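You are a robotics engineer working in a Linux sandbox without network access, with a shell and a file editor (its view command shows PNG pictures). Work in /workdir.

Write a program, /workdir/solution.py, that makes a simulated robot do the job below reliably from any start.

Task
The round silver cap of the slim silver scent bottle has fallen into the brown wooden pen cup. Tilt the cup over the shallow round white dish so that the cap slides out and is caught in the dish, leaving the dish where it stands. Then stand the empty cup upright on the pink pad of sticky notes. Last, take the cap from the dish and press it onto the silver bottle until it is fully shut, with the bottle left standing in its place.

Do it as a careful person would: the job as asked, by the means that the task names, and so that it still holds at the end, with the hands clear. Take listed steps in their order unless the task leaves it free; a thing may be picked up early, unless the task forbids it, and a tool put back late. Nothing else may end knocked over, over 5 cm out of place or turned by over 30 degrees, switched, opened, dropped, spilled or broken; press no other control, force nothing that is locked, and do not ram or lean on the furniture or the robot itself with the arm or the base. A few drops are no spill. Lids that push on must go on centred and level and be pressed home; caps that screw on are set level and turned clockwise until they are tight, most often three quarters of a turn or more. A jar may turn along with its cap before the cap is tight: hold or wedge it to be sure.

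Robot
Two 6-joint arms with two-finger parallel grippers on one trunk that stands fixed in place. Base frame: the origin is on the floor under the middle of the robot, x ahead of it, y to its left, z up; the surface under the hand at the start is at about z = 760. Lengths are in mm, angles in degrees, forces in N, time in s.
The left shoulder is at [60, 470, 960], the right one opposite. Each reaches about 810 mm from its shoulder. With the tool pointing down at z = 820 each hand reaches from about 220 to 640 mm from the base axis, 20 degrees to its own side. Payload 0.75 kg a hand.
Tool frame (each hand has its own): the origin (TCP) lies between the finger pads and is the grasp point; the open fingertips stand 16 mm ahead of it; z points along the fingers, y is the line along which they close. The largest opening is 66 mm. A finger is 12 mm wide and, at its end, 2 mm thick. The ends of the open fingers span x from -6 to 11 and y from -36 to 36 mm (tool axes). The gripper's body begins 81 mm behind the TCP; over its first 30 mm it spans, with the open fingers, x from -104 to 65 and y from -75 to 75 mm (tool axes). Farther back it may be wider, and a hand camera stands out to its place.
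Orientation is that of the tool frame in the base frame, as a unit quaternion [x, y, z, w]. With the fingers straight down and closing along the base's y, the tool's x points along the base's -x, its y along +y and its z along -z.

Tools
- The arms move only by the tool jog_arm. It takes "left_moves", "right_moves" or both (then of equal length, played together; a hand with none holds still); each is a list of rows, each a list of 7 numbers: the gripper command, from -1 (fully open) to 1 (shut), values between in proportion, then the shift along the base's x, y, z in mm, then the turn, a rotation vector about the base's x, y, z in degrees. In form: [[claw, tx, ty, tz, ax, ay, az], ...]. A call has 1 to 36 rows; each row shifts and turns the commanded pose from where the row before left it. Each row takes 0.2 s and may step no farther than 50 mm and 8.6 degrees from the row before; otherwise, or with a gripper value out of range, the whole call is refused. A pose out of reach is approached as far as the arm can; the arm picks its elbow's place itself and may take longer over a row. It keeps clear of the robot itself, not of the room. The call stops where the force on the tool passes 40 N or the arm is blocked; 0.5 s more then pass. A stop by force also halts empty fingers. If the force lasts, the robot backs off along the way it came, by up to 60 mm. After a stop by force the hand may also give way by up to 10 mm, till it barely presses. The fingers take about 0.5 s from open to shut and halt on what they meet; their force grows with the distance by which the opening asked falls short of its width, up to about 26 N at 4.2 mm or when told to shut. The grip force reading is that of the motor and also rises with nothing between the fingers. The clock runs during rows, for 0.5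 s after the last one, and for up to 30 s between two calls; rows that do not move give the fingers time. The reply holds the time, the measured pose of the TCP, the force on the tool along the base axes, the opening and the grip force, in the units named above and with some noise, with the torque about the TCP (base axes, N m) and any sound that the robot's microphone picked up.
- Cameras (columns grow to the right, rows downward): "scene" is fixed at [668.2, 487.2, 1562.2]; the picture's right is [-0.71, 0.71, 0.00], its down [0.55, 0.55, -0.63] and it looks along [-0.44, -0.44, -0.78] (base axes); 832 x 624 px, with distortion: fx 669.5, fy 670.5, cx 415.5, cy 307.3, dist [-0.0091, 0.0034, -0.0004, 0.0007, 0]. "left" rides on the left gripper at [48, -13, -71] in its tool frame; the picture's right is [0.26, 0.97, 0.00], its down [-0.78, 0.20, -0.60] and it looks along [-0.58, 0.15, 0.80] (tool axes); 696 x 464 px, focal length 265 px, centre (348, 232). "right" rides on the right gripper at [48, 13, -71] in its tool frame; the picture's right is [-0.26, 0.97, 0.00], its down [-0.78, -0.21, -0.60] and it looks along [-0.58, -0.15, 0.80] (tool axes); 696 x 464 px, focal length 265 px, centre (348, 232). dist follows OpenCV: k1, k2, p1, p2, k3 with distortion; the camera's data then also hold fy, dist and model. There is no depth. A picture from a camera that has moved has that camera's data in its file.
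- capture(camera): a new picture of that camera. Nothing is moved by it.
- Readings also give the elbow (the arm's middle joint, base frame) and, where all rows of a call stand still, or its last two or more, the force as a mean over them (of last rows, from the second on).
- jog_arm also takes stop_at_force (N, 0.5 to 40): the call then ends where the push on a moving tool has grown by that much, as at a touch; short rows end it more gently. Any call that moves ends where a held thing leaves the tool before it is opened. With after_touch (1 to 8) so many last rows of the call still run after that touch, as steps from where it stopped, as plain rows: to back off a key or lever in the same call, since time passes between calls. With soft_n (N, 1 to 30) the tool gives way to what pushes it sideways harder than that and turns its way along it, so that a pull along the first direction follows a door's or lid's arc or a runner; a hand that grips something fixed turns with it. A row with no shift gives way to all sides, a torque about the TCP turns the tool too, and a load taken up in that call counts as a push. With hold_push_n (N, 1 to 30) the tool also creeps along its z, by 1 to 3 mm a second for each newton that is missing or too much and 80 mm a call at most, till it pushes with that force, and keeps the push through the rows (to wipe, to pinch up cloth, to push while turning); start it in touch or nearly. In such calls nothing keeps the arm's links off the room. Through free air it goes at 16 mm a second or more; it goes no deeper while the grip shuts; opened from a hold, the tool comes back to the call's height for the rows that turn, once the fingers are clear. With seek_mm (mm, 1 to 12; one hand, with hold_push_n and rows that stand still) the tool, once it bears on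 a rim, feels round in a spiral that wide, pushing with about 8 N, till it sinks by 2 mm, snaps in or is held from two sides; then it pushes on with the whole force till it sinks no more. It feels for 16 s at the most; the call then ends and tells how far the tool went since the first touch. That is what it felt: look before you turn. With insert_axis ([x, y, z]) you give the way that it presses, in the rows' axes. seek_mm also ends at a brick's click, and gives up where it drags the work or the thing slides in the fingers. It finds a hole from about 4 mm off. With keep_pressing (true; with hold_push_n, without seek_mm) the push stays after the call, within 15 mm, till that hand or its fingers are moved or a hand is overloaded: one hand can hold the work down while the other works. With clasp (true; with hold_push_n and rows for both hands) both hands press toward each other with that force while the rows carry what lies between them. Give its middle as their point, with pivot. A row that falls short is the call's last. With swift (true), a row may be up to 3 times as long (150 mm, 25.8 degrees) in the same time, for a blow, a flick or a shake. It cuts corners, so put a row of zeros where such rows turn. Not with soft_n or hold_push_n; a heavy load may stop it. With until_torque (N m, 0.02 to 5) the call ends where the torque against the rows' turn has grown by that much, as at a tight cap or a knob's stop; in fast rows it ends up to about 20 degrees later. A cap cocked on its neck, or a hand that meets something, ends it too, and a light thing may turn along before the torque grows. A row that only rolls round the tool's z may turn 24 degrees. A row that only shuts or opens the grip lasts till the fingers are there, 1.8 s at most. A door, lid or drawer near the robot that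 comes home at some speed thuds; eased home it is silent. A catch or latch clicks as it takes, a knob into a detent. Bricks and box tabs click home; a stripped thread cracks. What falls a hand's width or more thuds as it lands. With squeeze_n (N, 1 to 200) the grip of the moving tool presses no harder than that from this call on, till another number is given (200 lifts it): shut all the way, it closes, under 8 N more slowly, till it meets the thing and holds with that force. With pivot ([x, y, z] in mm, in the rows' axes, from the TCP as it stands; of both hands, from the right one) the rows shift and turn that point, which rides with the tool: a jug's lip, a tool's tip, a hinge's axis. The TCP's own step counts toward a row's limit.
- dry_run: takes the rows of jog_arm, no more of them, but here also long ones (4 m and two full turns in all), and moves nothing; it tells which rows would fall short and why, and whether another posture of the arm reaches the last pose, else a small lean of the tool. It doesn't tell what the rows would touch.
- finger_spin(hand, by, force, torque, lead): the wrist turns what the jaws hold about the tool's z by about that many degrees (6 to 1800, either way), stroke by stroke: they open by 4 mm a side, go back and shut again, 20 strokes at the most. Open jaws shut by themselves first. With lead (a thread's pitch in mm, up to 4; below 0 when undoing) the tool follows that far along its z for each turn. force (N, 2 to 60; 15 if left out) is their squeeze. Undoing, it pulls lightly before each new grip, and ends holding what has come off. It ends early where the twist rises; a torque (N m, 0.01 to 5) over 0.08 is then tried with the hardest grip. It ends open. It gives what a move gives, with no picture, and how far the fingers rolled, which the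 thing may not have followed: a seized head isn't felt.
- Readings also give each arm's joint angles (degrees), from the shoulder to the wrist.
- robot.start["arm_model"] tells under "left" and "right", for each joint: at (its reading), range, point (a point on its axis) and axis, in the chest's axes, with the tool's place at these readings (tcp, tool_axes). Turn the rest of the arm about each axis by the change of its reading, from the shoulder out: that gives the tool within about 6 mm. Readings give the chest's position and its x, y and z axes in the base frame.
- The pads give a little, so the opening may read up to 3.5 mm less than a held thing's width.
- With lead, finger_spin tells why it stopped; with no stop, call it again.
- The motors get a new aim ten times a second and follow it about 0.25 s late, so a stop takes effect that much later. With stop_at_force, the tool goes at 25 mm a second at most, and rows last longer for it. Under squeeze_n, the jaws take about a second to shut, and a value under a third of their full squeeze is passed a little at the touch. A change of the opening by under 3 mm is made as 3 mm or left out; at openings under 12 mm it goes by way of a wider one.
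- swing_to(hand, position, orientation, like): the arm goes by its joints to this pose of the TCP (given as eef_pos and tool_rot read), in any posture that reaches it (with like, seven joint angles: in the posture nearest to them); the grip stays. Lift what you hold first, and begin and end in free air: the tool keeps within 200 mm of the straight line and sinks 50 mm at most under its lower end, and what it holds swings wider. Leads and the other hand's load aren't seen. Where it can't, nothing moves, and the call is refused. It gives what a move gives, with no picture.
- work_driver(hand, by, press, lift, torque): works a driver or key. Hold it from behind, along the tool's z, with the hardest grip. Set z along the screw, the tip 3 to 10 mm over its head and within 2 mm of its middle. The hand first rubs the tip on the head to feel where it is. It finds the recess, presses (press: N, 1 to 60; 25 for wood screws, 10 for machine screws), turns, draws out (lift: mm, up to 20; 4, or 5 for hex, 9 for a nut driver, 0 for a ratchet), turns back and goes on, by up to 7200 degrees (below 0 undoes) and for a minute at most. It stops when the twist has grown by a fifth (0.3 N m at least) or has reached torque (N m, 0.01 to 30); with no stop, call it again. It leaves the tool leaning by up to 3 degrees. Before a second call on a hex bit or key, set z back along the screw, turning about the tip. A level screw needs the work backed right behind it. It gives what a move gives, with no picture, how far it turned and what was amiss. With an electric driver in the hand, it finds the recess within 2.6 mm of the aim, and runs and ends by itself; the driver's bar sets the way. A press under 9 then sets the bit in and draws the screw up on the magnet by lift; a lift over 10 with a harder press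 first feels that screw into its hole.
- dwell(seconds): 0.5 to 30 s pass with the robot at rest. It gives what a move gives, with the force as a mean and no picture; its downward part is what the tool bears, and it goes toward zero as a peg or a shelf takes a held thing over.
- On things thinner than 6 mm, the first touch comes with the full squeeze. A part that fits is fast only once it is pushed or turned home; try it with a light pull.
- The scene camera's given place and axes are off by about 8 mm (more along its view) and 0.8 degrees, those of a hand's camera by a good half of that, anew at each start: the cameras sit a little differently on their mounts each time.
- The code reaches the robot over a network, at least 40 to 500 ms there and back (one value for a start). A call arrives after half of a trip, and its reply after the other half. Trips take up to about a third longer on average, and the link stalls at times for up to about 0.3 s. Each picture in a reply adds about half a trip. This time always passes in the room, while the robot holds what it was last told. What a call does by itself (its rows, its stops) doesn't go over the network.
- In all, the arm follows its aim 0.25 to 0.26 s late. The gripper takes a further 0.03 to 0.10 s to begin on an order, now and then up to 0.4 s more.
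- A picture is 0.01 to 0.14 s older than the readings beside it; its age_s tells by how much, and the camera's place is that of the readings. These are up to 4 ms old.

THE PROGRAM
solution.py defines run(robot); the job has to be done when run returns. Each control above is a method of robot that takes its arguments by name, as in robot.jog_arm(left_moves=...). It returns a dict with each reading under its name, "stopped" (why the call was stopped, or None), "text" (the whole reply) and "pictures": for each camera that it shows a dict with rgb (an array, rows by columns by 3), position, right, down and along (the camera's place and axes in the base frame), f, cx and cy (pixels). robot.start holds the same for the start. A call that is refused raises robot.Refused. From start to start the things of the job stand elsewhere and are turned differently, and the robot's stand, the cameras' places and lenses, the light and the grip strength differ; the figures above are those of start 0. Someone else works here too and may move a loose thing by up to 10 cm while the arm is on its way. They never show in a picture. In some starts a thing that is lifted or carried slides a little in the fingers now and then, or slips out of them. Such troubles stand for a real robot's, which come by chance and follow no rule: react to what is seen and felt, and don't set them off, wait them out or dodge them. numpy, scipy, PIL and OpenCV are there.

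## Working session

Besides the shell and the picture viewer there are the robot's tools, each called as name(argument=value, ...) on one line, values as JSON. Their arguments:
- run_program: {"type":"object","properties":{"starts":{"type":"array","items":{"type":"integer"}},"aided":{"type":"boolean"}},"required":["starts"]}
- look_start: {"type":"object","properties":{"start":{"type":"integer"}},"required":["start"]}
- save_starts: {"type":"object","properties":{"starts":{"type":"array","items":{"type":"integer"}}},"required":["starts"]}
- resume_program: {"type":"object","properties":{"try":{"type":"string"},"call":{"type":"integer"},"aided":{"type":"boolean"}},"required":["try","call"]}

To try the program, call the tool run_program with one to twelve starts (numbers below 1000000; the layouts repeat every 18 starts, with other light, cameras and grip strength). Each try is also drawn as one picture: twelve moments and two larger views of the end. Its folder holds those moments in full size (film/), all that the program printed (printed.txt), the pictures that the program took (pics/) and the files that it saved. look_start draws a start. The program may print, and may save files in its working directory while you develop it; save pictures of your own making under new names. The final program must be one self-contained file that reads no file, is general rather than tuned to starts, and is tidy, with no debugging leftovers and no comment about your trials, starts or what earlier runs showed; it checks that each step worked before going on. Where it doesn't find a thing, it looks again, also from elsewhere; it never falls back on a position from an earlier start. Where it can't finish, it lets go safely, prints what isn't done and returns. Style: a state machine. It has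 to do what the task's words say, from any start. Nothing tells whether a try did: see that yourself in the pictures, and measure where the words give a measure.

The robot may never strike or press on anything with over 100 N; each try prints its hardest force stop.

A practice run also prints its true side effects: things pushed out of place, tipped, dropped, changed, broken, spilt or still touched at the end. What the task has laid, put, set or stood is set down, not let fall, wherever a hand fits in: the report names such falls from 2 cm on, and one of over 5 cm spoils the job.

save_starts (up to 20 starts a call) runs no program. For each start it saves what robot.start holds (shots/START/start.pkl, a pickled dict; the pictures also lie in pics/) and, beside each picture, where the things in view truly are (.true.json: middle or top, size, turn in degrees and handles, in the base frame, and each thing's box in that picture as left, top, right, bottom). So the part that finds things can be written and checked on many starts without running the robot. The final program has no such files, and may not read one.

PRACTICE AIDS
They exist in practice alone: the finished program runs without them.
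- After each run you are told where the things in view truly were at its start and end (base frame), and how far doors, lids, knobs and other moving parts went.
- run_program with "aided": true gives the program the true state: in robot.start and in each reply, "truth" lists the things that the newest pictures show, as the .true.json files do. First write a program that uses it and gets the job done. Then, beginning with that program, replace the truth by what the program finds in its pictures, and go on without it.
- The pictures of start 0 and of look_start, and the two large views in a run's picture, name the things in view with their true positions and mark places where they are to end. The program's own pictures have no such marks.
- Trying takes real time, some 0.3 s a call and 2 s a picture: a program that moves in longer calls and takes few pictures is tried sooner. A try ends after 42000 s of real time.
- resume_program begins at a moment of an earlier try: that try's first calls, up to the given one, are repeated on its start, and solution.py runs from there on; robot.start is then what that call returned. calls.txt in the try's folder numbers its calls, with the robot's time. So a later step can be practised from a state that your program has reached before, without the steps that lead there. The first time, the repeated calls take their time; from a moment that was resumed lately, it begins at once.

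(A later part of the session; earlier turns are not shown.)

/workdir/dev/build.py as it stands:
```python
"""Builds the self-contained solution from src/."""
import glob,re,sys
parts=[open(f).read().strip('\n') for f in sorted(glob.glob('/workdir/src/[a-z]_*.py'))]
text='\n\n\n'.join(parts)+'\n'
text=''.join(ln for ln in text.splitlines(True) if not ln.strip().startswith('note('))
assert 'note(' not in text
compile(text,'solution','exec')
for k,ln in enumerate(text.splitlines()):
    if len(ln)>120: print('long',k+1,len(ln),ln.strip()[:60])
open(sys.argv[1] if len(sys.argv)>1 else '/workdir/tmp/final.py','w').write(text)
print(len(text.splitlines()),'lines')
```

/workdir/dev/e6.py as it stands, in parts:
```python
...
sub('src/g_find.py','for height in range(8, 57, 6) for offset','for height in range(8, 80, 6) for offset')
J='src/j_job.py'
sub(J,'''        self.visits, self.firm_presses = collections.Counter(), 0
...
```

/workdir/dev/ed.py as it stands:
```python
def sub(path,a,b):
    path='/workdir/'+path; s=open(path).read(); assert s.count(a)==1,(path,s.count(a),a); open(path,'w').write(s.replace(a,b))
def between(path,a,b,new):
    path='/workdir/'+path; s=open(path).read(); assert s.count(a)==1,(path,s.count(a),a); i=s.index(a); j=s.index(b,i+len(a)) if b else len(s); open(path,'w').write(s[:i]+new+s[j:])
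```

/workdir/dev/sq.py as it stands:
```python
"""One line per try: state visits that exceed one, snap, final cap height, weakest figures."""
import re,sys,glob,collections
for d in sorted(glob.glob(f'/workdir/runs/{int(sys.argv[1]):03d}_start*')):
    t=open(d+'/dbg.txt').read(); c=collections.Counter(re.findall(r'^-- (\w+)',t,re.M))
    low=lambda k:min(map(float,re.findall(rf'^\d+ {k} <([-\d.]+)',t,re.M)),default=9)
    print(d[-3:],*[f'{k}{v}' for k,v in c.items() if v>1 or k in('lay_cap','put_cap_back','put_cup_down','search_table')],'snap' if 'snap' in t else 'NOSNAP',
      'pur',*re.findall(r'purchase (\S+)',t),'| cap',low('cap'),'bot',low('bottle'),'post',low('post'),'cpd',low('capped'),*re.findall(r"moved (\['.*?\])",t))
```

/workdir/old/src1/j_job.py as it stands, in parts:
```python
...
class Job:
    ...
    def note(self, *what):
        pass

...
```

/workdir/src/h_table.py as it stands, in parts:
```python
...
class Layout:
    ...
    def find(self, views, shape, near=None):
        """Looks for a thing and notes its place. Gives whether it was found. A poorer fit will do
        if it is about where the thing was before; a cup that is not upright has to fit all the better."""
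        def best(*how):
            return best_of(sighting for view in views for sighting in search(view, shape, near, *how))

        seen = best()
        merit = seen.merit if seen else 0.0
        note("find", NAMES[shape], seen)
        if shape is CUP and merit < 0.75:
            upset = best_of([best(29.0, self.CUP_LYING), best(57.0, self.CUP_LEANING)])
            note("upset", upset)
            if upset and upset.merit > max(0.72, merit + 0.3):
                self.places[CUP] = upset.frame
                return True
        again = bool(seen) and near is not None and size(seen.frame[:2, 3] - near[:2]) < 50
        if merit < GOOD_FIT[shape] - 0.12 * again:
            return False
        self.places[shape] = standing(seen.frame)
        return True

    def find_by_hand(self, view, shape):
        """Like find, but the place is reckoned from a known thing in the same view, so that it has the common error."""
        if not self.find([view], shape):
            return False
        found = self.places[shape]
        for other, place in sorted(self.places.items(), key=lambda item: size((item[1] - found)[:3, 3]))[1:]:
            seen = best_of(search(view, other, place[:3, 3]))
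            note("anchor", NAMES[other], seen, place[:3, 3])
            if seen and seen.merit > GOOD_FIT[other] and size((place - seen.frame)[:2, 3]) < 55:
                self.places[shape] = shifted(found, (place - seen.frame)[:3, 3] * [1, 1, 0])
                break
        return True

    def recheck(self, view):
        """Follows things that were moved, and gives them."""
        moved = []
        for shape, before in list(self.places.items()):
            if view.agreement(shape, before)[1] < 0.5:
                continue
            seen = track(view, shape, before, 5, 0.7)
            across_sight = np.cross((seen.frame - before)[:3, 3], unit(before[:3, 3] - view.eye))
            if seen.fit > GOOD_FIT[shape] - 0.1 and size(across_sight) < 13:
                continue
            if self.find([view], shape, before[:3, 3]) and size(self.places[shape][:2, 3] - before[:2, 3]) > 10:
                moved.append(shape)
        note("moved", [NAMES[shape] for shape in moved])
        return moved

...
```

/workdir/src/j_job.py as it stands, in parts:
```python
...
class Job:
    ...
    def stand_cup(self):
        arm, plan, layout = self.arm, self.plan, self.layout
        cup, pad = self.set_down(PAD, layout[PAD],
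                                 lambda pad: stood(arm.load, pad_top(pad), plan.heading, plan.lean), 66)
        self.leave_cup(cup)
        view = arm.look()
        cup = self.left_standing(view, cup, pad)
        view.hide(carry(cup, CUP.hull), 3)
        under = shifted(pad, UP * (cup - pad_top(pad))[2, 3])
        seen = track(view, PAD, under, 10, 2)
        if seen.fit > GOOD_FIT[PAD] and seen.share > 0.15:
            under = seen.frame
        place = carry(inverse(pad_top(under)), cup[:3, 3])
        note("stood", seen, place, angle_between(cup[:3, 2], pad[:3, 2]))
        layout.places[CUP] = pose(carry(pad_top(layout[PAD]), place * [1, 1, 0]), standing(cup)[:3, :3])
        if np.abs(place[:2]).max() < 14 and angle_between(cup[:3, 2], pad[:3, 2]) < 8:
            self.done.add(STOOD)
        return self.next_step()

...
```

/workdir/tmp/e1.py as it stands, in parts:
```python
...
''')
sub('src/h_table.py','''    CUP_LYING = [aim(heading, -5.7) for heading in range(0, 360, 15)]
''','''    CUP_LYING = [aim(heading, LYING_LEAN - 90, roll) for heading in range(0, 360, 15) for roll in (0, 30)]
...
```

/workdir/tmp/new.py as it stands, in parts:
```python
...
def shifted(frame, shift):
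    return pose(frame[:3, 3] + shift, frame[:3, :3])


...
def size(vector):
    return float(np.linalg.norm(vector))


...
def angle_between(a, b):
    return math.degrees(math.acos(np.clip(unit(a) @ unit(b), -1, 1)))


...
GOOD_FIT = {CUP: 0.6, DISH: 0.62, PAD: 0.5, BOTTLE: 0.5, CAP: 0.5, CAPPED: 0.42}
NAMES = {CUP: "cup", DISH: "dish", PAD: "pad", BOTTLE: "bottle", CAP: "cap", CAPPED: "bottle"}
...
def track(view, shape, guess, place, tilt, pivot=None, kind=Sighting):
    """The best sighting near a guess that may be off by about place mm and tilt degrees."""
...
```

```bash
cd /workdir/dev; python3 sq.py 79; head -24 ../runs/079_start523/dbg.txt | cut -c1-170; grep -n "anchor\|find dish" ../runs/079_start510/dbg.txt | cut -c1-150; sed -n '/-- check_dish/,/-- find_cap/p' ../runs/079_start406/dbg.txt | cut -c1-230; grep -h "^[0-9]* \(pad\|stood\) " ../runs/067*/dbg.txt | cut -c1-200
```

```text
406 snap pur 5.83 | cap 0.67 bot 0.5 post 0.6 cpd 0.72
510 find_cap2 reach_cap2 take_cap2 reach_bottle2 lay_cap1 snap pur 4.97 7.57 | cap 0.68 bot 0.72 post 0.61 cpd 0.83 ['dish']
516 reach_dish2 reach_pad2 snap pur 3.18 | cap 0.52 bot 0.5 post 0.64 cpd 0.8
523 snap pur 6.40 | cap 0.75 bot 0.54 post 0.6 cpd 0.85
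-- begin 0 0.0
2 mount 1.25 [ 1.  -0.2  2.6] | 
4 mount 1.39 [-1.6  2.5 -0.6] | 
-- survey 5 7.0
8 moved [] | cup [376.0, 305.0, 812.0] t0 dish [344.0, 154.0, 772.0] t0 pad [368.0, 562.0, 765.0] t0 bottle [363.0, -66.0, 819.0] t0 cap [376.0, 305.0, 787.0] t0
8 find cup <0.41/1.00 [715.1  -4.  760. ] h61 t0> | 
8 upset <0.72/0.91 [713.5  -3.7 762.9] h110 t9> | 
8 find dish <1.14/0.50 [335.1 168.6 759. ] h9 t1> | 
8 find pad <1.05/1.00 [358.5 570.4 757.6] h-2 t0> | 
8 find bottle <0.68/1.00 [354.7 -49.6 759. ] h-21 t0> | 
10 plan left [53. 26. 73. -0. 71. -0.] spare 76 pitch 80  | 
12 find cup None | 
12 upset None | 
12 plan left [ 39.  -4. 114.  -0.  59.   0.] spare 104 pitch 80  | 
14 find cup <0.74/1.00 [373.6 291.4 764.7] h150 t1> | 
14 upset <0.71/1.00 [365.  284.3 761.8] h45 t10> | 
14 anchor dish <1.16/0.94 [340.2 140.  767.9] h80 t3> [335.1 168.6 760. ] | 
-- reach_cup 14 55.7
14 plan left [  -2.   31.  122. -118.  -65.   29.] spare 8 pitch 35  | 
19 moved [] | cup [376.0, 305.0, 812.0] t0 dish [344.0, 154.0, 772.0] t0 pad [368.0, 562.0, 765.0] t0 bottle [363.0, -66.0, 819.0] t0 cap [376.0, 305.0, 787.0] t0
-- take_cup 19 82.0
20 cup <1.18/1.00 [373.5 300.9 778.4] h108 t4> [  5.  -19.   18.4] [-3.9 -1.5 -5.4] | cup [376.0, 305.0, 812.0] t0
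23 cup <1.21/1.00 [372.6 301.  775.1] h98 t5> [-1.   0.2 -3.2] [-0.8  0.6 -0.3] | cup [376.0, 305.0, 812.0] t0
25 cup <1.08/1.00 [372.7 301.4 773.2] h99 t5> [ 0.1  0.4 -2. ] [0.2 0.  0.7] | cup [376.0, 305.0, 812.0] t0
7:8 find dish <0.61/1.00 [427.5  36.6 757.7] h-80 t1> | 
11:10 find dish <0.96/1.00 [421.7  20.  759.9] h173 t0> | 
12:10 anchor bottle <0.19/1.00 [ 506.  -220.   758.5] h124 t2> [ 409.  -121.1  760. ] | 
13:10 anchor cup <0.53/0.47 [406.6 190.  758.6] h85 t0> [402.5 196.7 760. ] | 
14:10 anchor pad None [456.8 422.4 760. ] | 
40:52 find dish <0.70/1.00 [428.1  33.2 758.1] h-69 t1> | 
-- check_dish 41 106.0
   [REFUSED swing_to it found no way there; nothing moved [ -2.6  16.7   0.  123.4   2.  -10.4 -10.1] ]
46 moved [] | cup [470.0, 510.0, 832.0] t6 dish [530.0, 246.0, 772.0] t0 pad [445.0, 408.0, 765.0] t0 bottle [510.0, 53.0, 819.0] t0 cap [516.0, 258.0, 782.0] t97
46 glitter 0.97 | cap [516.0, 258.0, 782.0] t97 dish [530.0, 246.0, 772.0] t0
-- reach_pad 46 119.0
46 plan left [-10.  21. 140. -64. -43.  23.] spare 11 pitch 36 heading=-38 lean=0 | 
48 load <1.12/0.69 [461.7 501.1 806.6] h141 t0> [ 0.1 -0.2  0.2] [ 0.  -0.2 -0.3] 56.50 | cup [473.0, 509.0, 851.0] t4
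49 moved [] | cup [473.0, 509.0, 851.0] t4 dish [530.0, 246.0, 772.0] t0 pad [445.0, 408.0, 765.0] t0 bottle [510.0, 53.0, 819.0] t0 cap [516.0, 258.0, 782.0] t97
-- stand_cup 49 121.2
50 load <1.12/0.69 [461.7 501.1 806.6] h142 t0> [-0. -0. -0.] [-0. -0. -0.] 56.50 | cup [473.0, 509.0, 851.0] t4
50 pad <1.24/0.38 [428.7 401.1 777.2] h94 t2> | pad [445.0, 408.0, 765.0] t0 cup [473.0, 509.0, 851.0] t4
56 load <1.10/0.68 [429.  402.8 808.3] h99 t2> [ 0.5 -0.1 -0.1] [0.1 0.1 0. ] 56.50 | cup [439.0, 412.0, 852.0] t3
56 pad <1.10/0.13 [435.  395.5 769.8] h111 t2> | pad [445.0, 408.0, 765.0] t0 cup [439.0, 412.0, 852.0] t3
58 load <1.09/0.69 [429.9 401.1 795.9] h97 t2> [-0.4 -0.3  0.6] [ 0.  -0.1  0. ] 56.50 | cup [439.0, 409.0, 839.0] t3
58 pad <0.77/0.21 [427.8 397.  775.2] h97 t3> | pad [445.0, 408.0, 765.0] t0 cup [439.0, 409.0, 839.0] t3
59 down [-3.4 -0.8  5.7] [1.5, -1.4, 6.1] | cup [435.0, 408.0, 826.0] t4 pad [445.0, 408.0, 765.0] t0 cap [516.0, 258.0, 782.0] t97
62 cup <1.12/1.00 [421.5 401.2 784.7] h112 t4> | cup [430.0, 412.0, 822.0] t0
62 stood <1.20/0.69 [437.7 395.5 774.1] h111 t3> [-12.7  10.9   1.2] 2.03 | cup [430.0, 412.0, 822.0] t0 pad [445.0, 408.0, 765.0] t0
-- find_cap 62 146.9
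49 pad <1.31/0.35 [314.1 370.9 769.7] h76 t2> | pad [302.0, 380.0, 765.0] t0 cup [391.0, 414.0, 849.0] t3
52 pad <0.52/0.15 [330.1 377.3 776.9] h76 t2> | pad [302.0, 380.0, 765.0] t0 cup [301.0, 368.0, 846.0] t1
56 pad <0.70/0.13 [310.8 370.  765.6] h42 t3> | pad [302.0, 380.0, 765.0] t0 cup [303.0, 369.0, 837.0] t1
60 stood <1.14/1.00 [321.5 369.2 779.3] h90 t3> <1.22/0.79 [319.3 381.  768. ] h81 t1> [-11.8  -3.3   1.1] 1.02 | cup [303.0, 369.0, 822.0] t0 pad [302.0, 380.0, 765.0] t0
51 pad <1.38/0.42 [468.5 246.2 765.9] h62 t4> | pad [457.0, 238.0, 765.0] t0 cup [463.0, 319.0, 855.0] t4
55 pad <1.26/0.23 [460.4 247.1 760.8] h58 t4> | pad [457.0, 238.0, 765.0] t0 cup [463.0, 234.0, 850.0] t0
57 pad <0.73/0.31 [469.9 250.  761.5] h45 t3> | pad [457.0, 238.0, 765.0] t0 cup [462.0, 234.0, 836.0] t1
61 stood <1.23/1.00 [473.4 253.4 770.5] h63 t4> <1.31/0.81 [465.  255.7 759.5] h55 t4> [ 7.7 -3.6  1.2] 0.68 | cup [466.0, 234.0, 822.0] t0 pad [457.0, 238.0, 765.0] t0
49 pad <1.17/0.77 [424.2 360.1 754.1] h-6 t2> | pad [421.0, 358.0, 765.0] t0 cup [427.0, 278.0, 860.0] t1
52 pad <1.05/0.25 [422.1 356.4 756.7] h-11 t3> | pad [421.0, 358.0, 765.0] t0 cup [422.0, 361.0, 840.0] t2
55 pad <0.93/0.37 [422.7 358.9 755.5] h20 t2> | pad [421.0, 358.0, 765.0] t0 cup [424.0, 359.0, 832.0] t2
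61 stood <1.19/1.00 [426.7 358.1 764. ] h-2 t1> <1.23/0.79 [423.9 359.  752.4] h1 t2> [-0.4 -2.6  1.6] 0.31 | cup [425.0, 358.0, 822.0] t0 pad [421.0, 358.0, 765.0] t0
52 pad <1.28/0.49 [370.9 556.8 768.6] h134 t3> | pad [368.0, 562.0, 765.0] t0 cup [402.0, 652.0, 847.0] t5
57 pad <1.03/0.26 [372.3 561.  768.6] h145 t4> | pad [368.0, 562.0, 765.0] t0 cup [371.0, 558.0, 845.0] t2
61 pad <0.94/0.30 [371.9 561.6 768.2] h138 t3> | pad [368.0, 562.0, 765.0] t0 cup [370.0, 556.0, 833.0] t2
67 stood <1.19/1.00 [372.8 555.4 785.5] h156 t4> <1.11/0.79 [372.9 561.3 773.9] h156 t4> [-5.7 -2.5  1.4] 1.81 | cup [369.0, 555.0, 822.0] t0 pad [368.0, 562.0, 765.0] t0
48 pad <1.15/0.42 [560.  235.7 762.5] h-133 t1> | pad [561.0, 240.0, 765.0] t0 cup [515.0, 310.0, 853.0] t3
53 pad <1.02/0.26 [561.  237.6 762.7] h-145 t2> | pad [561.0, 240.0, 765.0] t0 cup [561.0, 239.0, 843.0] t1
55 pad <0.96/0.37 [560.4 237.  763.2] h-125 t2> | pad [561.0, 240.0, 765.0] t0 cup [562.0, 239.0, 833.0] t1
61 stood <1.23/1.00 [563.  231.3 776.6] h-157 t2> <1.13/0.81 [561.4 233.3 765.6] h-152 t1> [ 1.8 -2.1  0.9] 0.97 | cup [564.0, 238.0, 822.0] t0 pad [561.0, 240.0, 765.0] t0
44 pad <1.31/0.39 [444.3 293.5 752. ] h23 t2> | pad [443.0, 295.0, 765.0] t0 cup [389.0, 220.0, 860.0] t2
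47 pad <0.69/0.15 [442.9 315.7 751.8] h27 t2> | pad [443.0, 295.0, 765.0] t0 cup [443.0, 293.0, 840.0] t0
49 pad <1.11/0.13 [444.5 295.4 755.1] h11 t1> | pad [443.0, 295.0, 765.0] t0 cup [443.0, 294.0, 829.0] t0
55 stood <1.30/1.00 [447.5 294.9 762.9] h19 t1> <1.35/0.79 [445.  297.5 752. ] h13 t2> [ 2.5 -2.5  0.9] 0.51 | cup [446.0, 292.0, 822.0] t0 pad [443.0, 295.0, 765.0] t0
85 pad <1.28/0.75 [356.6 174.6 760.3] h115 t0> | pad [361.0, 178.0, 765.0] t0 cup [410.0, 248.0, 858.0] t1
88 pad <1.19/0.59 [357.6 173.5 761.7] h-9 t0> | pad [361.0, 178.0, 765.0] t0 cup [360.0, 176.0, 842.0] t1
90 pad <1.19/0.69 [357.7 173.7 761.6] h89 t0> | pad [361.0, 178.0, 765.0] t0 cup [362.0, 178.0, 831.0] t2
95 stood <1.25/1.00 [359.7 170.9 772.5] h115 t1> <1.32/0.80 [357.4 172.4 761.2] h95 t0> [ 2.1 -1.9  1.2] 0.51 | cup [364.0, 175.0, 822.0] t0 pad [361.0, 178.0, 765.0] t0
90 pad <1.26/0.12 [462.4 127.7 756. ] h132 t0> | pad [458.0, 144.0, 765.0] t0 cup [475.0, 232.0, 862.0] t3
93 pad <0.99/0.16 [450.9 128.7 766.3] h111 t0> | pad [458.0, 144.0, 765.0] t0 cup [449.0, 145.0, 838.0] t3
95 pad <0.99/0.17 [450.9 128.7 765.6] h113 t1> | pad [458.0, 144.0, 765.0] t0 cup [463.0, 143.0, 833.0] t3
99 stood <1.16/1.00 [448.8 122.4 778.4] h177 t3> <1.26/0.78 [444.6 124.5 767.1] h-179 t2> [ 2.2 -4.6  1.1] 2.56 | cup [463.0, 142.0, 822.0] t0 pad [458.0, 144.0, 765.0] t0
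80 pad <1.17/1.00 [450.2 430.7 758.9] h52 t1> | pad [454.0, 423.0, 765.0] t0 cup [437.0, 335.0, 856.0] t2
86 pad <1.03/0.52 [454.4 430.5 760.6] h48 t1> | pad [454.0, 423.0, 765.0] t0 cup [452.0, 423.0, 844.0] t1
92 pad <0.86/0.62 [454.1 430.3 760.4] h42 t1> | pad [454.0, 423.0, 765.0] t0 cup [456.0, 424.0, 831.0] t2
96 stood <1.24/1.00 [455.1 432.8 771.4] h141 t0> <1.21/0.80 [454.5 433.4 759.9] h116 t0> [-0.  -0.9  1.5] 1.06 | cup [456.0, 423.0, 822.0] t0 pad [454.0, 423.0, 765.0] t0
55 pad <1.15/0.91 [346.2 503.4 756.3] h53 t2> | pad [361.0, 501.0, 765.0] t0 cup [436.0, 423.0, 860.0] t1
60 pad <1.17/0.19 [350.9 507.4 758.8] h29 t1> | pad [361.0, 501.0, 765.0] t0 cup [357.0, 497.0, 844.0] t2
62 pad <0.88/0.39 [351.1 508.1 758.8] h44 t1> | pad [361.0, 501.0, 765.0] t0 cup [356.0, 496.0, 828.0] t2
68 stood <1.14/1.00 [342.2 505.2 767.6] h32 t1> <1.07/0.79 [345.4 511.5 756. ] h27 t1> [-6.4 -3.4  1.5] 0.81 | cup [358.0, 496.0, 822.0] t0 pad [361.0, 501.0, 765.0] t0
46 pad <1.22/0.21 [490.7 357.6 755.3] h-153 t2> | pad [496.0, 363.0, 765.0] t0 cup [507.0, 454.0, 864.0] t3
52 pad <0.97/0.38 [494.4 356.2 760.8] h-128 t3> | pad [496.0, 363.0, 765.0] t0 cup [492.0, 366.0, 838.0] t2
55 pad <0.61/0.51 [490.1 361.1 761.7] h178 t3> | pad [496.0, 363.0, 765.0] t0 cup [493.0, 368.0, 826.0] t2
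59 stood <1.24/1.00 [487.3 354.8 772.9] h-144 t3> <1.20/0.79 [493.3 351.1 761.6] h-131 t2> [-2.3  6.5  1.3] 2.01 | cup [491.0, 366.0, 822.0] t0 pad [496.0, 363.0, 765.0] t0
46 pad <1.32/0.89 [414.5 358.7 769.3] h-96 t3> | pad [424.0, 334.0, 765.0] t0 cup [414.0, 233.0, 856.0] t4
51 pad <1.24/0.17 [420.  356.1 766. ] h-104 t3> | pad [424.0, 334.0, 765.0] t0 cup [421.0, 338.0, 848.0] t1
54 pad <1.14/0.31 [421.1 355.7 766. ] h-111 t3> | pad [424.0, 334.0, 765.0] t0 cup [419.0, 339.0, 833.0] t1
58 stood <1.28/1.00 [414.5 362.6 780.7] h-116 t4> <1.27/0.79 [420.8 360.3 769.3] h-110 t4> [-0.7  6.8  1.4] 1.45 | cup [419.0, 337.0, 822.0] t0 pad [424.0, 334.0, 765.0] t0
```

```bash
cd /workdir/dev; python3 - <<'EOF'
from ed import *
between('src/h_table.py','''        found = self.places[shape]
''','''    def recheck(self, view):
''','''        found = self.places[shape]
        for other, place in sorted(self.places.items(), key=lambda item: size((item[1] - found)[:3, 3]))[1:]:
            known = track(view, other, place, 19, 2)
            note("anchor", NAMES[other], known, place[:3, 3])
            if known.merit > GOOD_FIT[other]:
                apart = track(view, shape, found, 15, 2).frame - known.frame
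                self.places[shape] = shifted(found, (place + apart - found)[:3, 3] * [1, 1, 0])
                break
        return True

''')
sub('src/h_table.py','''            if upset and upset.merit > max(0.72, merit + 0.3):
''','''            if upset and upset.merit > max(0.72, merit + 0.3) and upset.frame[0, 3] < self.farthest + 130:
''')
sub('src/j_job.py','''        if np.abs(place[:2]).max() < 14 and angle_between(cup[:3, 2], pad[:3, 2]) < 8:
''','''        centred = size(place[:2]) < min(8 + 4 * self.visits["stand_cup"], 20)
        if centred and angle_between(cup[:3, 2], pad[:3, 2]) < 8:
''')
EOF
python3 build.py /workdir/tmp/new.py; sed -n 45,100p ../src/h_table.py
```

```text
2395 lines
        view = View(self.rig.picture("scene"))
        view.camera = shifted(view.camera, self.error)
        for arm in self.rig.arms:
            for part in arm.parts():
                view.hide(part, 8)
        return view

    def find(self, views, shape, near=None):
        """Looks for a thing and notes its place. Gives whether it was found. A poorer fit will do
        if it is about where the thing was before; a cup that is not upright has to fit all the better."""
        def best(*how):
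            return best_of(sighting for view in views for sighting in search(view, shape, near, *how))

        seen = best()
        merit = seen.merit if seen else 0.0
        note("find", NAMES[shape], seen)
        if shape is CUP and merit < 0.75:
            upset = best_of([best(29.0, self.CUP_LYING), best(57.0, self.CUP_LEANING)])
            note("upset", upset)
            if upset and upset.merit > max(0.72, merit + 0.3) and upset.frame[0, 3] < self.farthest + 130:
                self.places[CUP] = upset.frame
                return True
        again = bool(seen) and near is not None and size(seen.frame[:2, 3] - near[:2]) < 50
        if merit < GOOD_FIT[shape] - 0.12 * again:
            return False
        self.places[shape] = standing(seen.frame)
        return True

    def find_by_hand(self, view, shape):
        """Like find, but the place is reckoned from a known thing in the same view, so that it has the common error."""
        if not self.find([view], shape):
            return False
        found = self.places[shape]
        for other, place in sorted(self.places.items(), key=lambda item: size((item[1] - found)[:3, 3]))[1:]:
            known = track(view, other, place, 19, 2)
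            note("anchor", NAMES[other], known, place[:3, 3])
            if known.merit > GOOD_FIT[other]:
                apart = track(view, shape, found, 15, 2).frame - known.frame
                self.places[shape] = shifted(found, (place + apart - found)[:3, 3] * [1, 1, 0])
                break
        return True

    def recheck(self, view):
        """Follows things that were moved, and gives them."""
        moved = []
        for shape, before in list(self.places.items()):
            if view.agreement(shape, before)[1] < 0.5:
                continue
            seen = track(view, shape, before, 5, 0.7)
            across_sight = np.cross((seen.frame - before)[:3, 3], unit(before[:3, 3] - view.eye))
            if seen.fit > GOOD_FIT[shape] - 0.1 and size(across_sight) < 13:
                continue
            if self.find([view], shape, before[:3, 3]) and size(self.places[shape][:2, 3] - before[:2, 3]) > 10:
                moved.append(shape)
        note("moved", [NAMES[shape] for shape in moved])
        return moved
```

save_starts(starts=[600,601,602,603,604,605,606,607,608,609,610,611,612,613,614,615,616,617,618,619])

```text
shots/600: start.pkl, pics/000_scene.true.json, pics/000_right.true.json, pics/000_left.true.json
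shots/601: start.pkl, pics/000_scene.true.json, pics/000_right.true.json, pics/000_left.true.json
shots/602: start.pkl, pics/000_scene.true.json, pics/000_right.true.json, pics/000_left.true.json
shots/603: start.pkl, pics/000_scene.true.json, pics/000_right.true.json, pics/000_left.true.json
shots/604: start.pkl, pics/000_scene.true.json, pics/000_right.true.json, pics/000_left.true.json
shots/605: start.pkl, pics/000_scene.true.json, pics/000_right.true.json, pics/000_left.true.json
shots/606: start.pkl, pics/000_scene.true.json, pics/000_right.true.json, pics/000_left.true.json
shots/607: start.pkl, pics/000_scene.true.json, pics/000_right.true.json, pics/000_left.true.json
shots/608: start.pkl, pics/000_scene.true.json, pics/000_right.true.json, pics/000_left.true.json
shots/609: start.pkl, pics/000_scene.true.json, pics/000_right.true.json, pics/000_left.true.json
shots/610: start.pkl, pics/000_scene.true.json, pics/000_right.true.json, pics/000_left.true.json
shots/611: start.pkl, pics/000_scene.true.json, pics/000_right.true.json, pics/000_left.true.json
shots/612: start.pkl, pics/000_scene.true.json, pics/000_right.true.json, pics/000_left.true.json
shots/613: start.pkl, pics/000_scene.true.json, pics/000_right.true.json, pics/000_left.true.json
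shots/614: start.pkl, pics/000_scene.true.json, pics/000_right.true.json, pics/000_left.true.json
shots/615: start.pkl, pics/000_scene.true.json, pics/000_right.true.json, pics/000_left.true.json
shots/616: start.pkl, pics/000_scene.true.json, pics/000_right.true.json, pics/000_left.true.json
shots/617: start.pkl, pics/000_scene.true.json, pics/000_right.true.json, pics/000_left.true.json
shots/618: start.pkl, pics/000_scene.true.json, pics/000_right.true.json, pics/000_left.true.json
shots/619: start.pkl, pics/000_scene.true.json, pics/000_right.true.json, pics/000_left.true.json
```

save_starts(starts=[620,621,622,623,624,625,626,627,628,629,630,631,632,633,634,635,636,637,638,639])

```text
shots/620: start.pkl, pics/000_scene.true.json, pics/000_right.true.json, pics/000_left.true.json
shots/621: start.pkl, pics/000_scene.true.json, pics/000_right.true.json, pics/000_left.true.json
shots/622: start.pkl, pics/000_scene.true.json, pics/000_right.true.json, pics/000_left.true.json
shots/623: start.pkl, pics/000_scene.true.json, pics/000_right.true.json, pics/000_left.true.json
shots/624: start.pkl, pics/000_scene.true.json, pics/000_right.true.json, pics/000_left.true.json
shots/625: start.pkl, pics/000_scene.true.json, pics/000_right.true.json, pics/000_left.true.json
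shots/626: start.pkl, pics/000_scene.true.json, pics/000_right.true.json, pics/000_left.true.json
shots/627: start.pkl, pics/000_scene.true.json, pics/000_right.true.json, pics/000_left.true.json
shots/628: start.pkl, pics/000_scene.true.json, pics/000_right.true.json, pics/000_left.true.json
shots/629: start.pkl, pics/000_scene.true.json, pics/000_right.true.json, pics/000_left.true.json
shots/630: start.pkl, pics/000_scene.true.json, pics/000_right.true.json, pics/000_left.true.json
shots/631: start.pkl, pics/000_scene.true.json, pics/000_right.true.json, pics/000_left.true.json
shots/632: start.pkl, pics/000_scene.true.json, pics/000_right.true.json, pics/000_left.true.json
shots/633: start.pkl, pics/000_scene.true.json, pics/000_right.true.json, pics/000_left.true.json
shots/634: start.pkl, pics/000_scene.true.json, pics/000_right.true.json, pics/000_left.true.json
shots/635: start.pkl, pics/000_scene.true.json, pics/000_right.true.json, pics/000_left.true.json
shots/636: start.pkl, pics/000_scene.true.json, pics/000_right.true.json, pics/000_left.true.json
shots/637: start.pkl, pics/000_scene.true.json, pics/000_right.true.json, pics/000_left.true.json
shots/638: start.pkl, pics/000_scene.true.json, pics/000_right.true.json, pics/000_left.true.json
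shots/639: start.pkl, pics/000_scene.true.json, pics/000_right.true.json, pics/000_left.true.json
```

save_starts(starts=[640,641,642,643,644,645,646,647,648,649,650,651,652,653,654,655,656,657,658,659])

```text
shots/640: start.pkl, pics/000_scene.true.json, pics/000_right.true.json, pics/000_left.true.json
shots/641: start.pkl, pics/000_scene.true.json, pics/000_right.true.json, pics/000_left.true.json
shots/642: start.pkl, pics/000_scene.true.json, pics/000_right.true.json, pics/000_left.true.json
shots/643: start.pkl, pics/000_scene.true.json, pics/000_right.true.json, pics/000_left.true.json
shots/644: start.pkl, pics/000_scene.true.json, pics/000_right.true.json, pics/000_left.true.json
shots/645: start.pkl, pics/000_scene.true.json, pics/000_right.true.json, pics/000_left.true.json
shots/646: start.pkl, pics/000_scene.true.json, pics/000_right.true.json, pics/000_left.true.json
shots/647: start.pkl, pics/000_scene.true.json, pics/000_right.true.json, pics/000_left.true.json
shots/648: start.pkl, pics/000_scene.true.json, pics/000_right.true.json, pics/000_left.true.json
shots/649: start.pkl, pics/000_scene.true.json, pics/000_right.true.json, pics/000_left.true.json
shots/650: start.pkl, pics/000_scene.true.json, pics/000_right.true.json, pics/000_left.true.json
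shots/651: start.pkl, pics/000_scene.true.json, pics/000_right.true.json, pics/000_left.true.json
shots/652: start.pkl, pics/000_scene.true.json, pics/000_right.true.json, pics/000_left.true.json
shots/653: start.pkl, pics/000_scene.true.json, pics/000_right.true.json, pics/000_left.true.json
shots/654: start.pkl, pics/000_scene.true.json, pics/000_right.true.json, pics/000_left.true.json
shots/655: start.pkl, pics/000_scene.true.json, pics/000_right.true.json, pics/000_left.true.json
shots/656: start.pkl, pics/000_scene.true.json, pics/000_right.true.json, pics/000_left.true.json
shots/657: start.pkl, pics/000_scene.true.json, pics/000_right.true.json, pics/000_left.true.json
shots/658: start.pkl, pics/000_scene.true.json, pics/000_right.true.json, pics/000_left.true.json
shots/659: start.pkl, pics/000_scene.true.json, pics/000_right.true.json, pics/000_left.true.json
```

save_starts(starts=[660,661,662,663,664,665,666,667,668,669,670,671,672,673,674,675,676,677,678,679])

```text
shots/660: start.pkl, pics/000_scene.true.json, pics/000_right.true.json, pics/000_left.true.json
shots/661: start.pkl, pics/000_scene.true.json, pics/000_right.true.json, pics/000_left.true.json
shots/662: start.pkl, pics/000_scene.true.json, pics/000_right.true.json, pics/000_left.true.json
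shots/663: start.pkl, pics/000_scene.true.json, pics/000_right.true.json, pics/000_left.true.json
shots/664: start.pkl, pics/000_scene.true.json, pics/000_right.true.json, pics/000_left.true.json
shots/665: start.pkl, pics/000_scene.true.json, pics/000_right.true.json, pics/000_left.true.json
shots/666: start.pkl, pics/000_scene.true.json, pics/000_right.true.json, pics/000_left.true.json
shots/667: start.pkl, pics/000_scene.true.json, pics/000_right.true.json, pics/000_left.true.json
shots/668: start.pkl, pics/000_scene.true.json, pics/000_right.true.json, pics/000_left.true.json
shots/669: start.pkl, pics/000_scene.true.json, pics/000_right.true.json, pics/000_left.true.json
shots/670: start.pkl, pics/000_scene.true.json, pics/000_right.true.json, pics/000_left.true.json
shots/671: start.pkl, pics/000_scene.true.json, pics/000_right.true.json, pics/000_left.true.json
shots/672: start.pkl, pics/000_scene.true.json, pics/000_right.true.json, pics/000_left.true.json
shots/673: start.pkl, pics/000_scene.true.json, pics/000_right.true.json, pics/000_left.true.json
shots/674: start.pkl, pics/000_scene.true.json, pics/000_right.true.json, pics/000_left.true.json
shots/675: start.pkl, pics/000_scene.true.json, pics/000_right.true.json, pics/000_left.true.json
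shots/676: start.pkl, pics/000_scene.true.json, pics/000_right.true.json, pics/000_left.true.json
shots/677: start.pkl, pics/000_scene.true.json, pics/000_right.true.json, pics/000_left.true.json
shots/678: start.pkl, pics/000_scene.true.json, pics/000_right.true.json, pics/000_left.true.json
shots/679: start.pkl, pics/000_scene.true.json, pics/000_right.true.json, pics/000_left.true.json
```

save_starts(starts=[680,681,682,683,684,685,686,687,688,689,690,691,692,693,694,695,696,697,698,699])

```text
shots/680: start.pkl, pics/000_scene.true.json, pics/000_right.true.json, pics/000_left.true.json
shots/681: start.pkl, pics/000_scene.true.json, pics/000_right.true.json, pics/000_left.true.json
shots/682: start.pkl, pics/000_scene.true.json, pics/000_right.true.json, pics/000_left.true.json
shots/683: start.pkl, pics/000_scene.true.json, pics/000_right.true.json, pics/000_left.true.json
shots/684: start.pkl, pics/000_scene.true.json, pics/000_right.true.json, pics/000_left.true.json
shots/685: start.pkl, pics/000_scene.true.json, pics/000_right.true.json, pics/000_left.true.json
shots/686: start.pkl, pics/000_scene.true.json, pics/000_right.true.json, pics/000_left.true.json
shots/687: start.pkl, pics/000_scene.true.json, pics/000_right.true.json, pics/000_left.true.json
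shots/688: start.pkl, pics/000_scene.true.json, pics/000_right.true.json, pics/000_left.true.json
shots/689: start.pkl, pics/000_scene.true.json, pics/000_right.true.json, pics/000_left.true.json
shots/690: start.pkl, pics/000_scene.true.json, pics/000_right.true.json, pics/000_left.true.json
shots/691: start.pkl, pics/000_scene.true.json, pics/000_right.true.json, pics/000_left.true.json
shots/692: start.pkl, pics/000_scene.true.json, pics/000_right.true.json, pics/000_left.true.json
shots/693: start.pkl, pics/000_scene.true.json, pics/000_right.true.json, pics/000_left.true.json
shots/694: start.pkl, pics/000_scene.true.json, pics/000_right.true.json, pics/000_left.true.json
shots/695: start.pkl, pics/000_scene.true.json, pics/000_right.true.json, pics/000_left.true.json
shots/696: start.pkl, pics/000_scene.true.json, pics/000_right.true.json, pics/000_left.true.json
shots/697: start.pkl, pics/000_scene.true.json, pics/000_right.true.json, pics/000_left.true.json
shots/698: start.pkl, pics/000_scene.true.json, pics/000_right.true.json, pics/000_left.true.json
shots/699: start.pkl, pics/000_scene.true.json, pics/000_right.true.json, pics/000_left.true.json
```

```bash
cd /workdir; ls; ls dev src old | head -100; cd dev; python3 build.py; cd ..; wc -l tmp/final.py; cat dev/stub.py
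```

```text
dev
old
pics
runs
shots
solution.py
src
start0
tmp
dev:
__pycache__
ba.py
boxpnp.py
build.py
e1.py
e10.py
e11.py
e12.py
e13.py
e14.py
e15.py
e16.py
e17.py
e18.py
e19.py
e2.py
e20.py
e21.py
e22.py
e23.py
e3.py
e30.py
e31.py
e32.py
e33.py
e4.py
e5.py
e6.py
e7.py
e8.py
e9.py
e90.py
e91.py
e92.py
e93.py
e94.py
ed.py
experiments.py
g1.py
g2.py
g3.py
g4.py
g5.py
g6.py
g7.py
geo.py
h.py
lib.py
m1.py
m2.py
m3.py
m4.py
mkcap.py
mkcup.py
mkset.py
mont.py
p1.py
p10.py
p2.py
p3.py
p4.py
p5.py
p6.py
p7.py
p8.py
p9.py
parked.py
peek.py
rp.py
rq.py
rs.py
sm.py
spy.py
sq.py
stub.py
t1.py
t10.py
t11.py
t12.py
t13.py
t14.py
t15.py
t16.py
t17.py
t18.py
t19.py
t2.py
t20.py
t21.py
t22.py
t23.py
t24.py
t25.py
t26.py
t27.py
t28.py
t29.py
t3.py
t30.py
2395 lines
2395 tmp/final.py
import sys; sys.path.insert(0,'/workdir/dev')
from h import run
```

```bash
cd /workdir; cp tmp/final.py solution.py; ls src old; wc -l src/*; cat dev/build.py; cat dev/h.py; cat dev/lib.py; cat dev/sq.py
```

```text
old:
i_gauge.py
src1
src10
src11
src12
src13
src14
src2
src3
src4
src5
src6
src7
src8
src9

src:
a_base.py
b_shapes.py
c_vision.py
d_arm.py
e_room.py
f_plans.py
g_find.py
h_table.py
i_gauge.py
j_job.py
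   101 src/a_base.py
   156 src/b_shapes.py
   220 src/c_vision.py
   305 src/d_arm.py
   104 src/e_room.py
   378 src/f_plans.py
   267 src/g_find.py
   120 src/h_table.py
    87 src/i_gauge.py
   687 src/j_job.py
  2425 total
"""Builds the self-contained solution from src/."""
import glob,re,sys
parts=[open(f).read().strip('\n') for f in sorted(glob.glob('/workdir/src/[a-z]_*.py'))]
text='\n\n\n'.join(parts)+'\n'
text=''.join(ln for ln in text.splitlines(True) if not ln.strip().startswith('note('))
assert 'note(' not in text
compile(text,'solution','exec')
for k,ln in enumerate(text.splitlines()):
    if len(ln)>120: print('long',k+1,len(ln),ln.strip()[:60])
open(sys.argv[1] if len(sys.argv)>1 else '/workdir/tmp/final.py','w').write(text)
print(len(text.splitlines()),'lines')
"""Harness: runs the Job with logging; truth is only printed, never used."""
import sys; sys.path.insert(0,'/workdir/dev')
from lib import *
import traceback
N=dict(cup='wooden pen cup',dish='trinket dish',pad='sticky notes',bottle='silver scent bottle',cap='silver bottle cap')
SHOW=dict(down='cup pad cap',cup='cup',load='*',pad='pad cup',stood='cup pad',moved='cup dish pad bottle cap',cap='cap',dish='dish',tilt='cup cap dish',glitter='cap dish',bottle='rel',cross='rel',hooked='rel',level='rel',capped='rel',push='rel',lift='rel')
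def fmt(w):
    if isinstance(w,S.Sighting): return f'<{w.fit:.2f}/{w.share:.2f} {w.frame[:3,3].round(1)} h{heading_of(w.frame[:3,2]):.0f} t{angle_between(w.frame[:3,2],UP):.0f}>'
    if isinstance(w,S.Move): return f"{w.arm.name} {w.path[-1].round()} spare {w.spare:.0f} pitch {90-angle_between(w.end[:3,2],-UP):.0f} "+' '.join(f'{k}={getattr(w,k):.0f}' for k in('heading','lean','rest','opening') if hasattr(w,k))
    if isinstance(w,tuple): return ' '.join(map(fmt,w))
    if isinstance(w,(float,np.floating)): return f'{w:.2f}'
    if isinstance(w,np.ndarray): return str(w.round(1))
    return str(w)
def start(robot,Job=None,first=None,peek=False):
    so=sys.stdout; dbg=open('dbg.txt','w',buffering=1); spy=Spy(robot); job=(Job or S.Job)(spy); trail=[]; aided='truth' in robot.start; k=[0]
    def tell(keys):
        T=spy.truth; out=[]
        for key in keys.split():
            if key=='*': key=S.NAMES[job.arm.load.shape]
            if key=='rel' and N['cap'] in T and N['bottle'] in T: c,b=T[N['cap']],T[N['bottle']]; out.append(f"{np.array(c['centre'])-b['centre']+[0,0,40]} t{c['tilt']} b{b['tilt']}")
            elif N.get(key) in T: out.append(f"{key} {T[N[key]]['centre']} t{T[N[key]].get('tilt')}")
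        return ' '.join(out)
    def note(what,*w):
        if what=='state': spy.tag=w[0]; print('--',w[0],spy.calls,job.rig.readings['time'],file=dbg); return
        if what=='trail': trail.append('%.1f,%.1f,%.1f(%.0f)'%(*w[0],w[1],w[2])); return
        if what=='hooked': print('   ',*trail[-12:],file=dbg); trail.clear()
        if aided and peek:
            if what=='tilt' and w[0] in(90,130,153): job.rig.picture('scene')
            elif what=='tilt': return
            if what in('push','lift'):
                k[0]+=1
                if k[0]%4==0: job.arm.look()
        print(spy.calls,what,*map(fmt,w),'|',tell(SHOW.get(what,'')),file=dbg)
    class Tee:
        def write(s,t):
            dbg.write(t)
            if t.startswith(('Setback','Giving','Not')): so.write(t[:110]+' ')
            if t.startswith('Done'): so.write('+')
        def flush(s): pass
    S.note=note; sys.stdout=Tee()
    if first: job.begin=types.MethodType(first,job)
    try: job.run()
    except Exception: traceback.print_exc(file=dbg); print(traceback.format_exc()[-300:],file=so)
    finally: sys.stdout=so
def run(robot):
    import experiments
    start(robot,experiments.BY_START.get(int(os.getcwd().split('start')[-1])) if 'start' in os.getcwd() else None)
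import sys,glob,pickle,json,types,time,os
import numpy as np, cv2
np.set_printoptions(suppress=True,linewidth=200,precision=2)
def source(): return ''.join(open(f).read() for f in sorted(glob.glob('/workdir/src/[a-z]_*.py')))
S=types.ModuleType('S'); exec(compile(source(),'src','exec'),S.__dict__); S.note=lambda *a:None
globals().update({k:v for k,v in S.__dict__.items() if not k.startswith('__')})
def rundir(run):
    r,_,s=str(run).partition('_'); return glob.glob(f'/workdir/runs/{int(r):03d}_'+(f'start{s}' if s else '*'))[0]
from spy import Spy,read_log
def load(run):
    d=rundir(run)
    return read_log(d+'/log.pks') if os.path.exists(d+'/log.pks') else pickle.load(open(d+'/log.pkl','rb'))
def shot(s):
    d=pickle.load(open(f'/workdir/shots/{s}/start.pkl','rb'))
    return d,{t['name']:t for c in('left','right','scene') for t in json.load(open(f'/workdir/shots/{s}/pics/000_{c}.true.json'))['things']}
S_NAMES=S.NAMES if hasattr(S,'NAMES') else None
NAMES=dict(cup='wooden pen cup',dish='trinket dish',pad='sticky notes',bottle='silver scent bottle',cap='silver bottle cap')
def tpose(t): return pose([*t['centre'][:2],t['foot_top_z'][0]],about_z(t['yaw']))
def draw(view,items,at=None,z=3,w=400,h=400,text='',gamma=1):
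    im=np.clip(255*(view.image[:,:,::-1]/255)**gamma,0,255).astype(np.uint8); im[view.free==0]//=2
    c=view.pixels(np.array(at,float)) if at is not None else np.array(im.shape[1::-1])/2
    o=np.array([w/2,h/2])-c*z; im=cv2.warpAffine(im,np.c_[np.eye(2)*z,o],(w,h),flags=cv2.INTER_CUBIC)
    for k,(sh,f) in enumerate(items):
        _,u,_=view.outline(sh,f)
        for a in u[view.shows(u)]: cv2.circle(im,tuple(((a*z+o)*16).astype(int)),14,[(0,255,0),(0,0,255),(255,128,0),(0,255,255)][k%4],-1,cv2.LINE_AA,4)
    cv2.putText(im,text,(4,16),0,.5,(0,255,255),1,cv2.LINE_AA); return im
def sheet(ims,cols,path='/workdir/tmp/m.png'):
    ims=list(ims)
    while len(ims)%cols: ims.append(np.zeros_like(ims[0]))
    cv2.imwrite(path,np.vstack([np.hstack(ims[i:i+cols]) for i in range(0,len(ims),cols)]))
def tool_of(read,h): return pose(read[h+'_eef_pos'],Rotation.from_quat(read[h+'_tool_rot']).as_matrix())
def mount_of(start,h):
    v=View(start['pictures'][h]); T=tool_of(start,h); F=Fingers(start[h+'_gripper_width'])
    pr=Prior(T,5,.5); best=None
    for c in sweep(v,F,[shifted(T,d*unit(T[:3,3]-v.eye)) for d in(-10,-6,-3,0,3,6,10)],35,3):
        c=refine([v],F,c,pr); a=v.agreement(F,c)[0]
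        if best is None or a>best[0]: best=(a,c)
    return T,best[1],best[0]
def hand_view(l,corr):
    h=l['cam']; T=tool_of(l['read'],h); v=View(l['pic']); v.camera=T@corr@inverse(T)@v.camera
    for w in Fingers(l['read'][h+'_gripper_width']).wedges: v.hide(carry(T,w))
    return v
"""One line per try: state visits that exceed one, snap, final cap height, weakest figures."""
import re,sys,glob,collections
for d in sorted(glob.glob(f'/workdir/runs/{int(sys.argv[1]):03d}_start*')):
    t=open(d+'/dbg.txt').read(); c=collections.Counter(re.findall(r'^-- (\w+)',t,re.M))
    low=lambda k:min(map(float,re.findall(rf'^\d+ {k} <([-\d.]+)',t,re.M)),default=9)
    print(d[-3:],*[f'{k}{v}' for k,v in c.items() if v>1 or k in('lay_cap','put_cap_back','put_cup_down','search_table')],'snap' if 'snap' in t else 'NOSNAP',
      'pur',*re.findall(r'purchase (\S+)',t),'| cap',low('cap'),'bot',low('bottle'),'post',low('post'),'cpd',low('capped'),*re.findall(r"moved (\['.*?\])",t))
```

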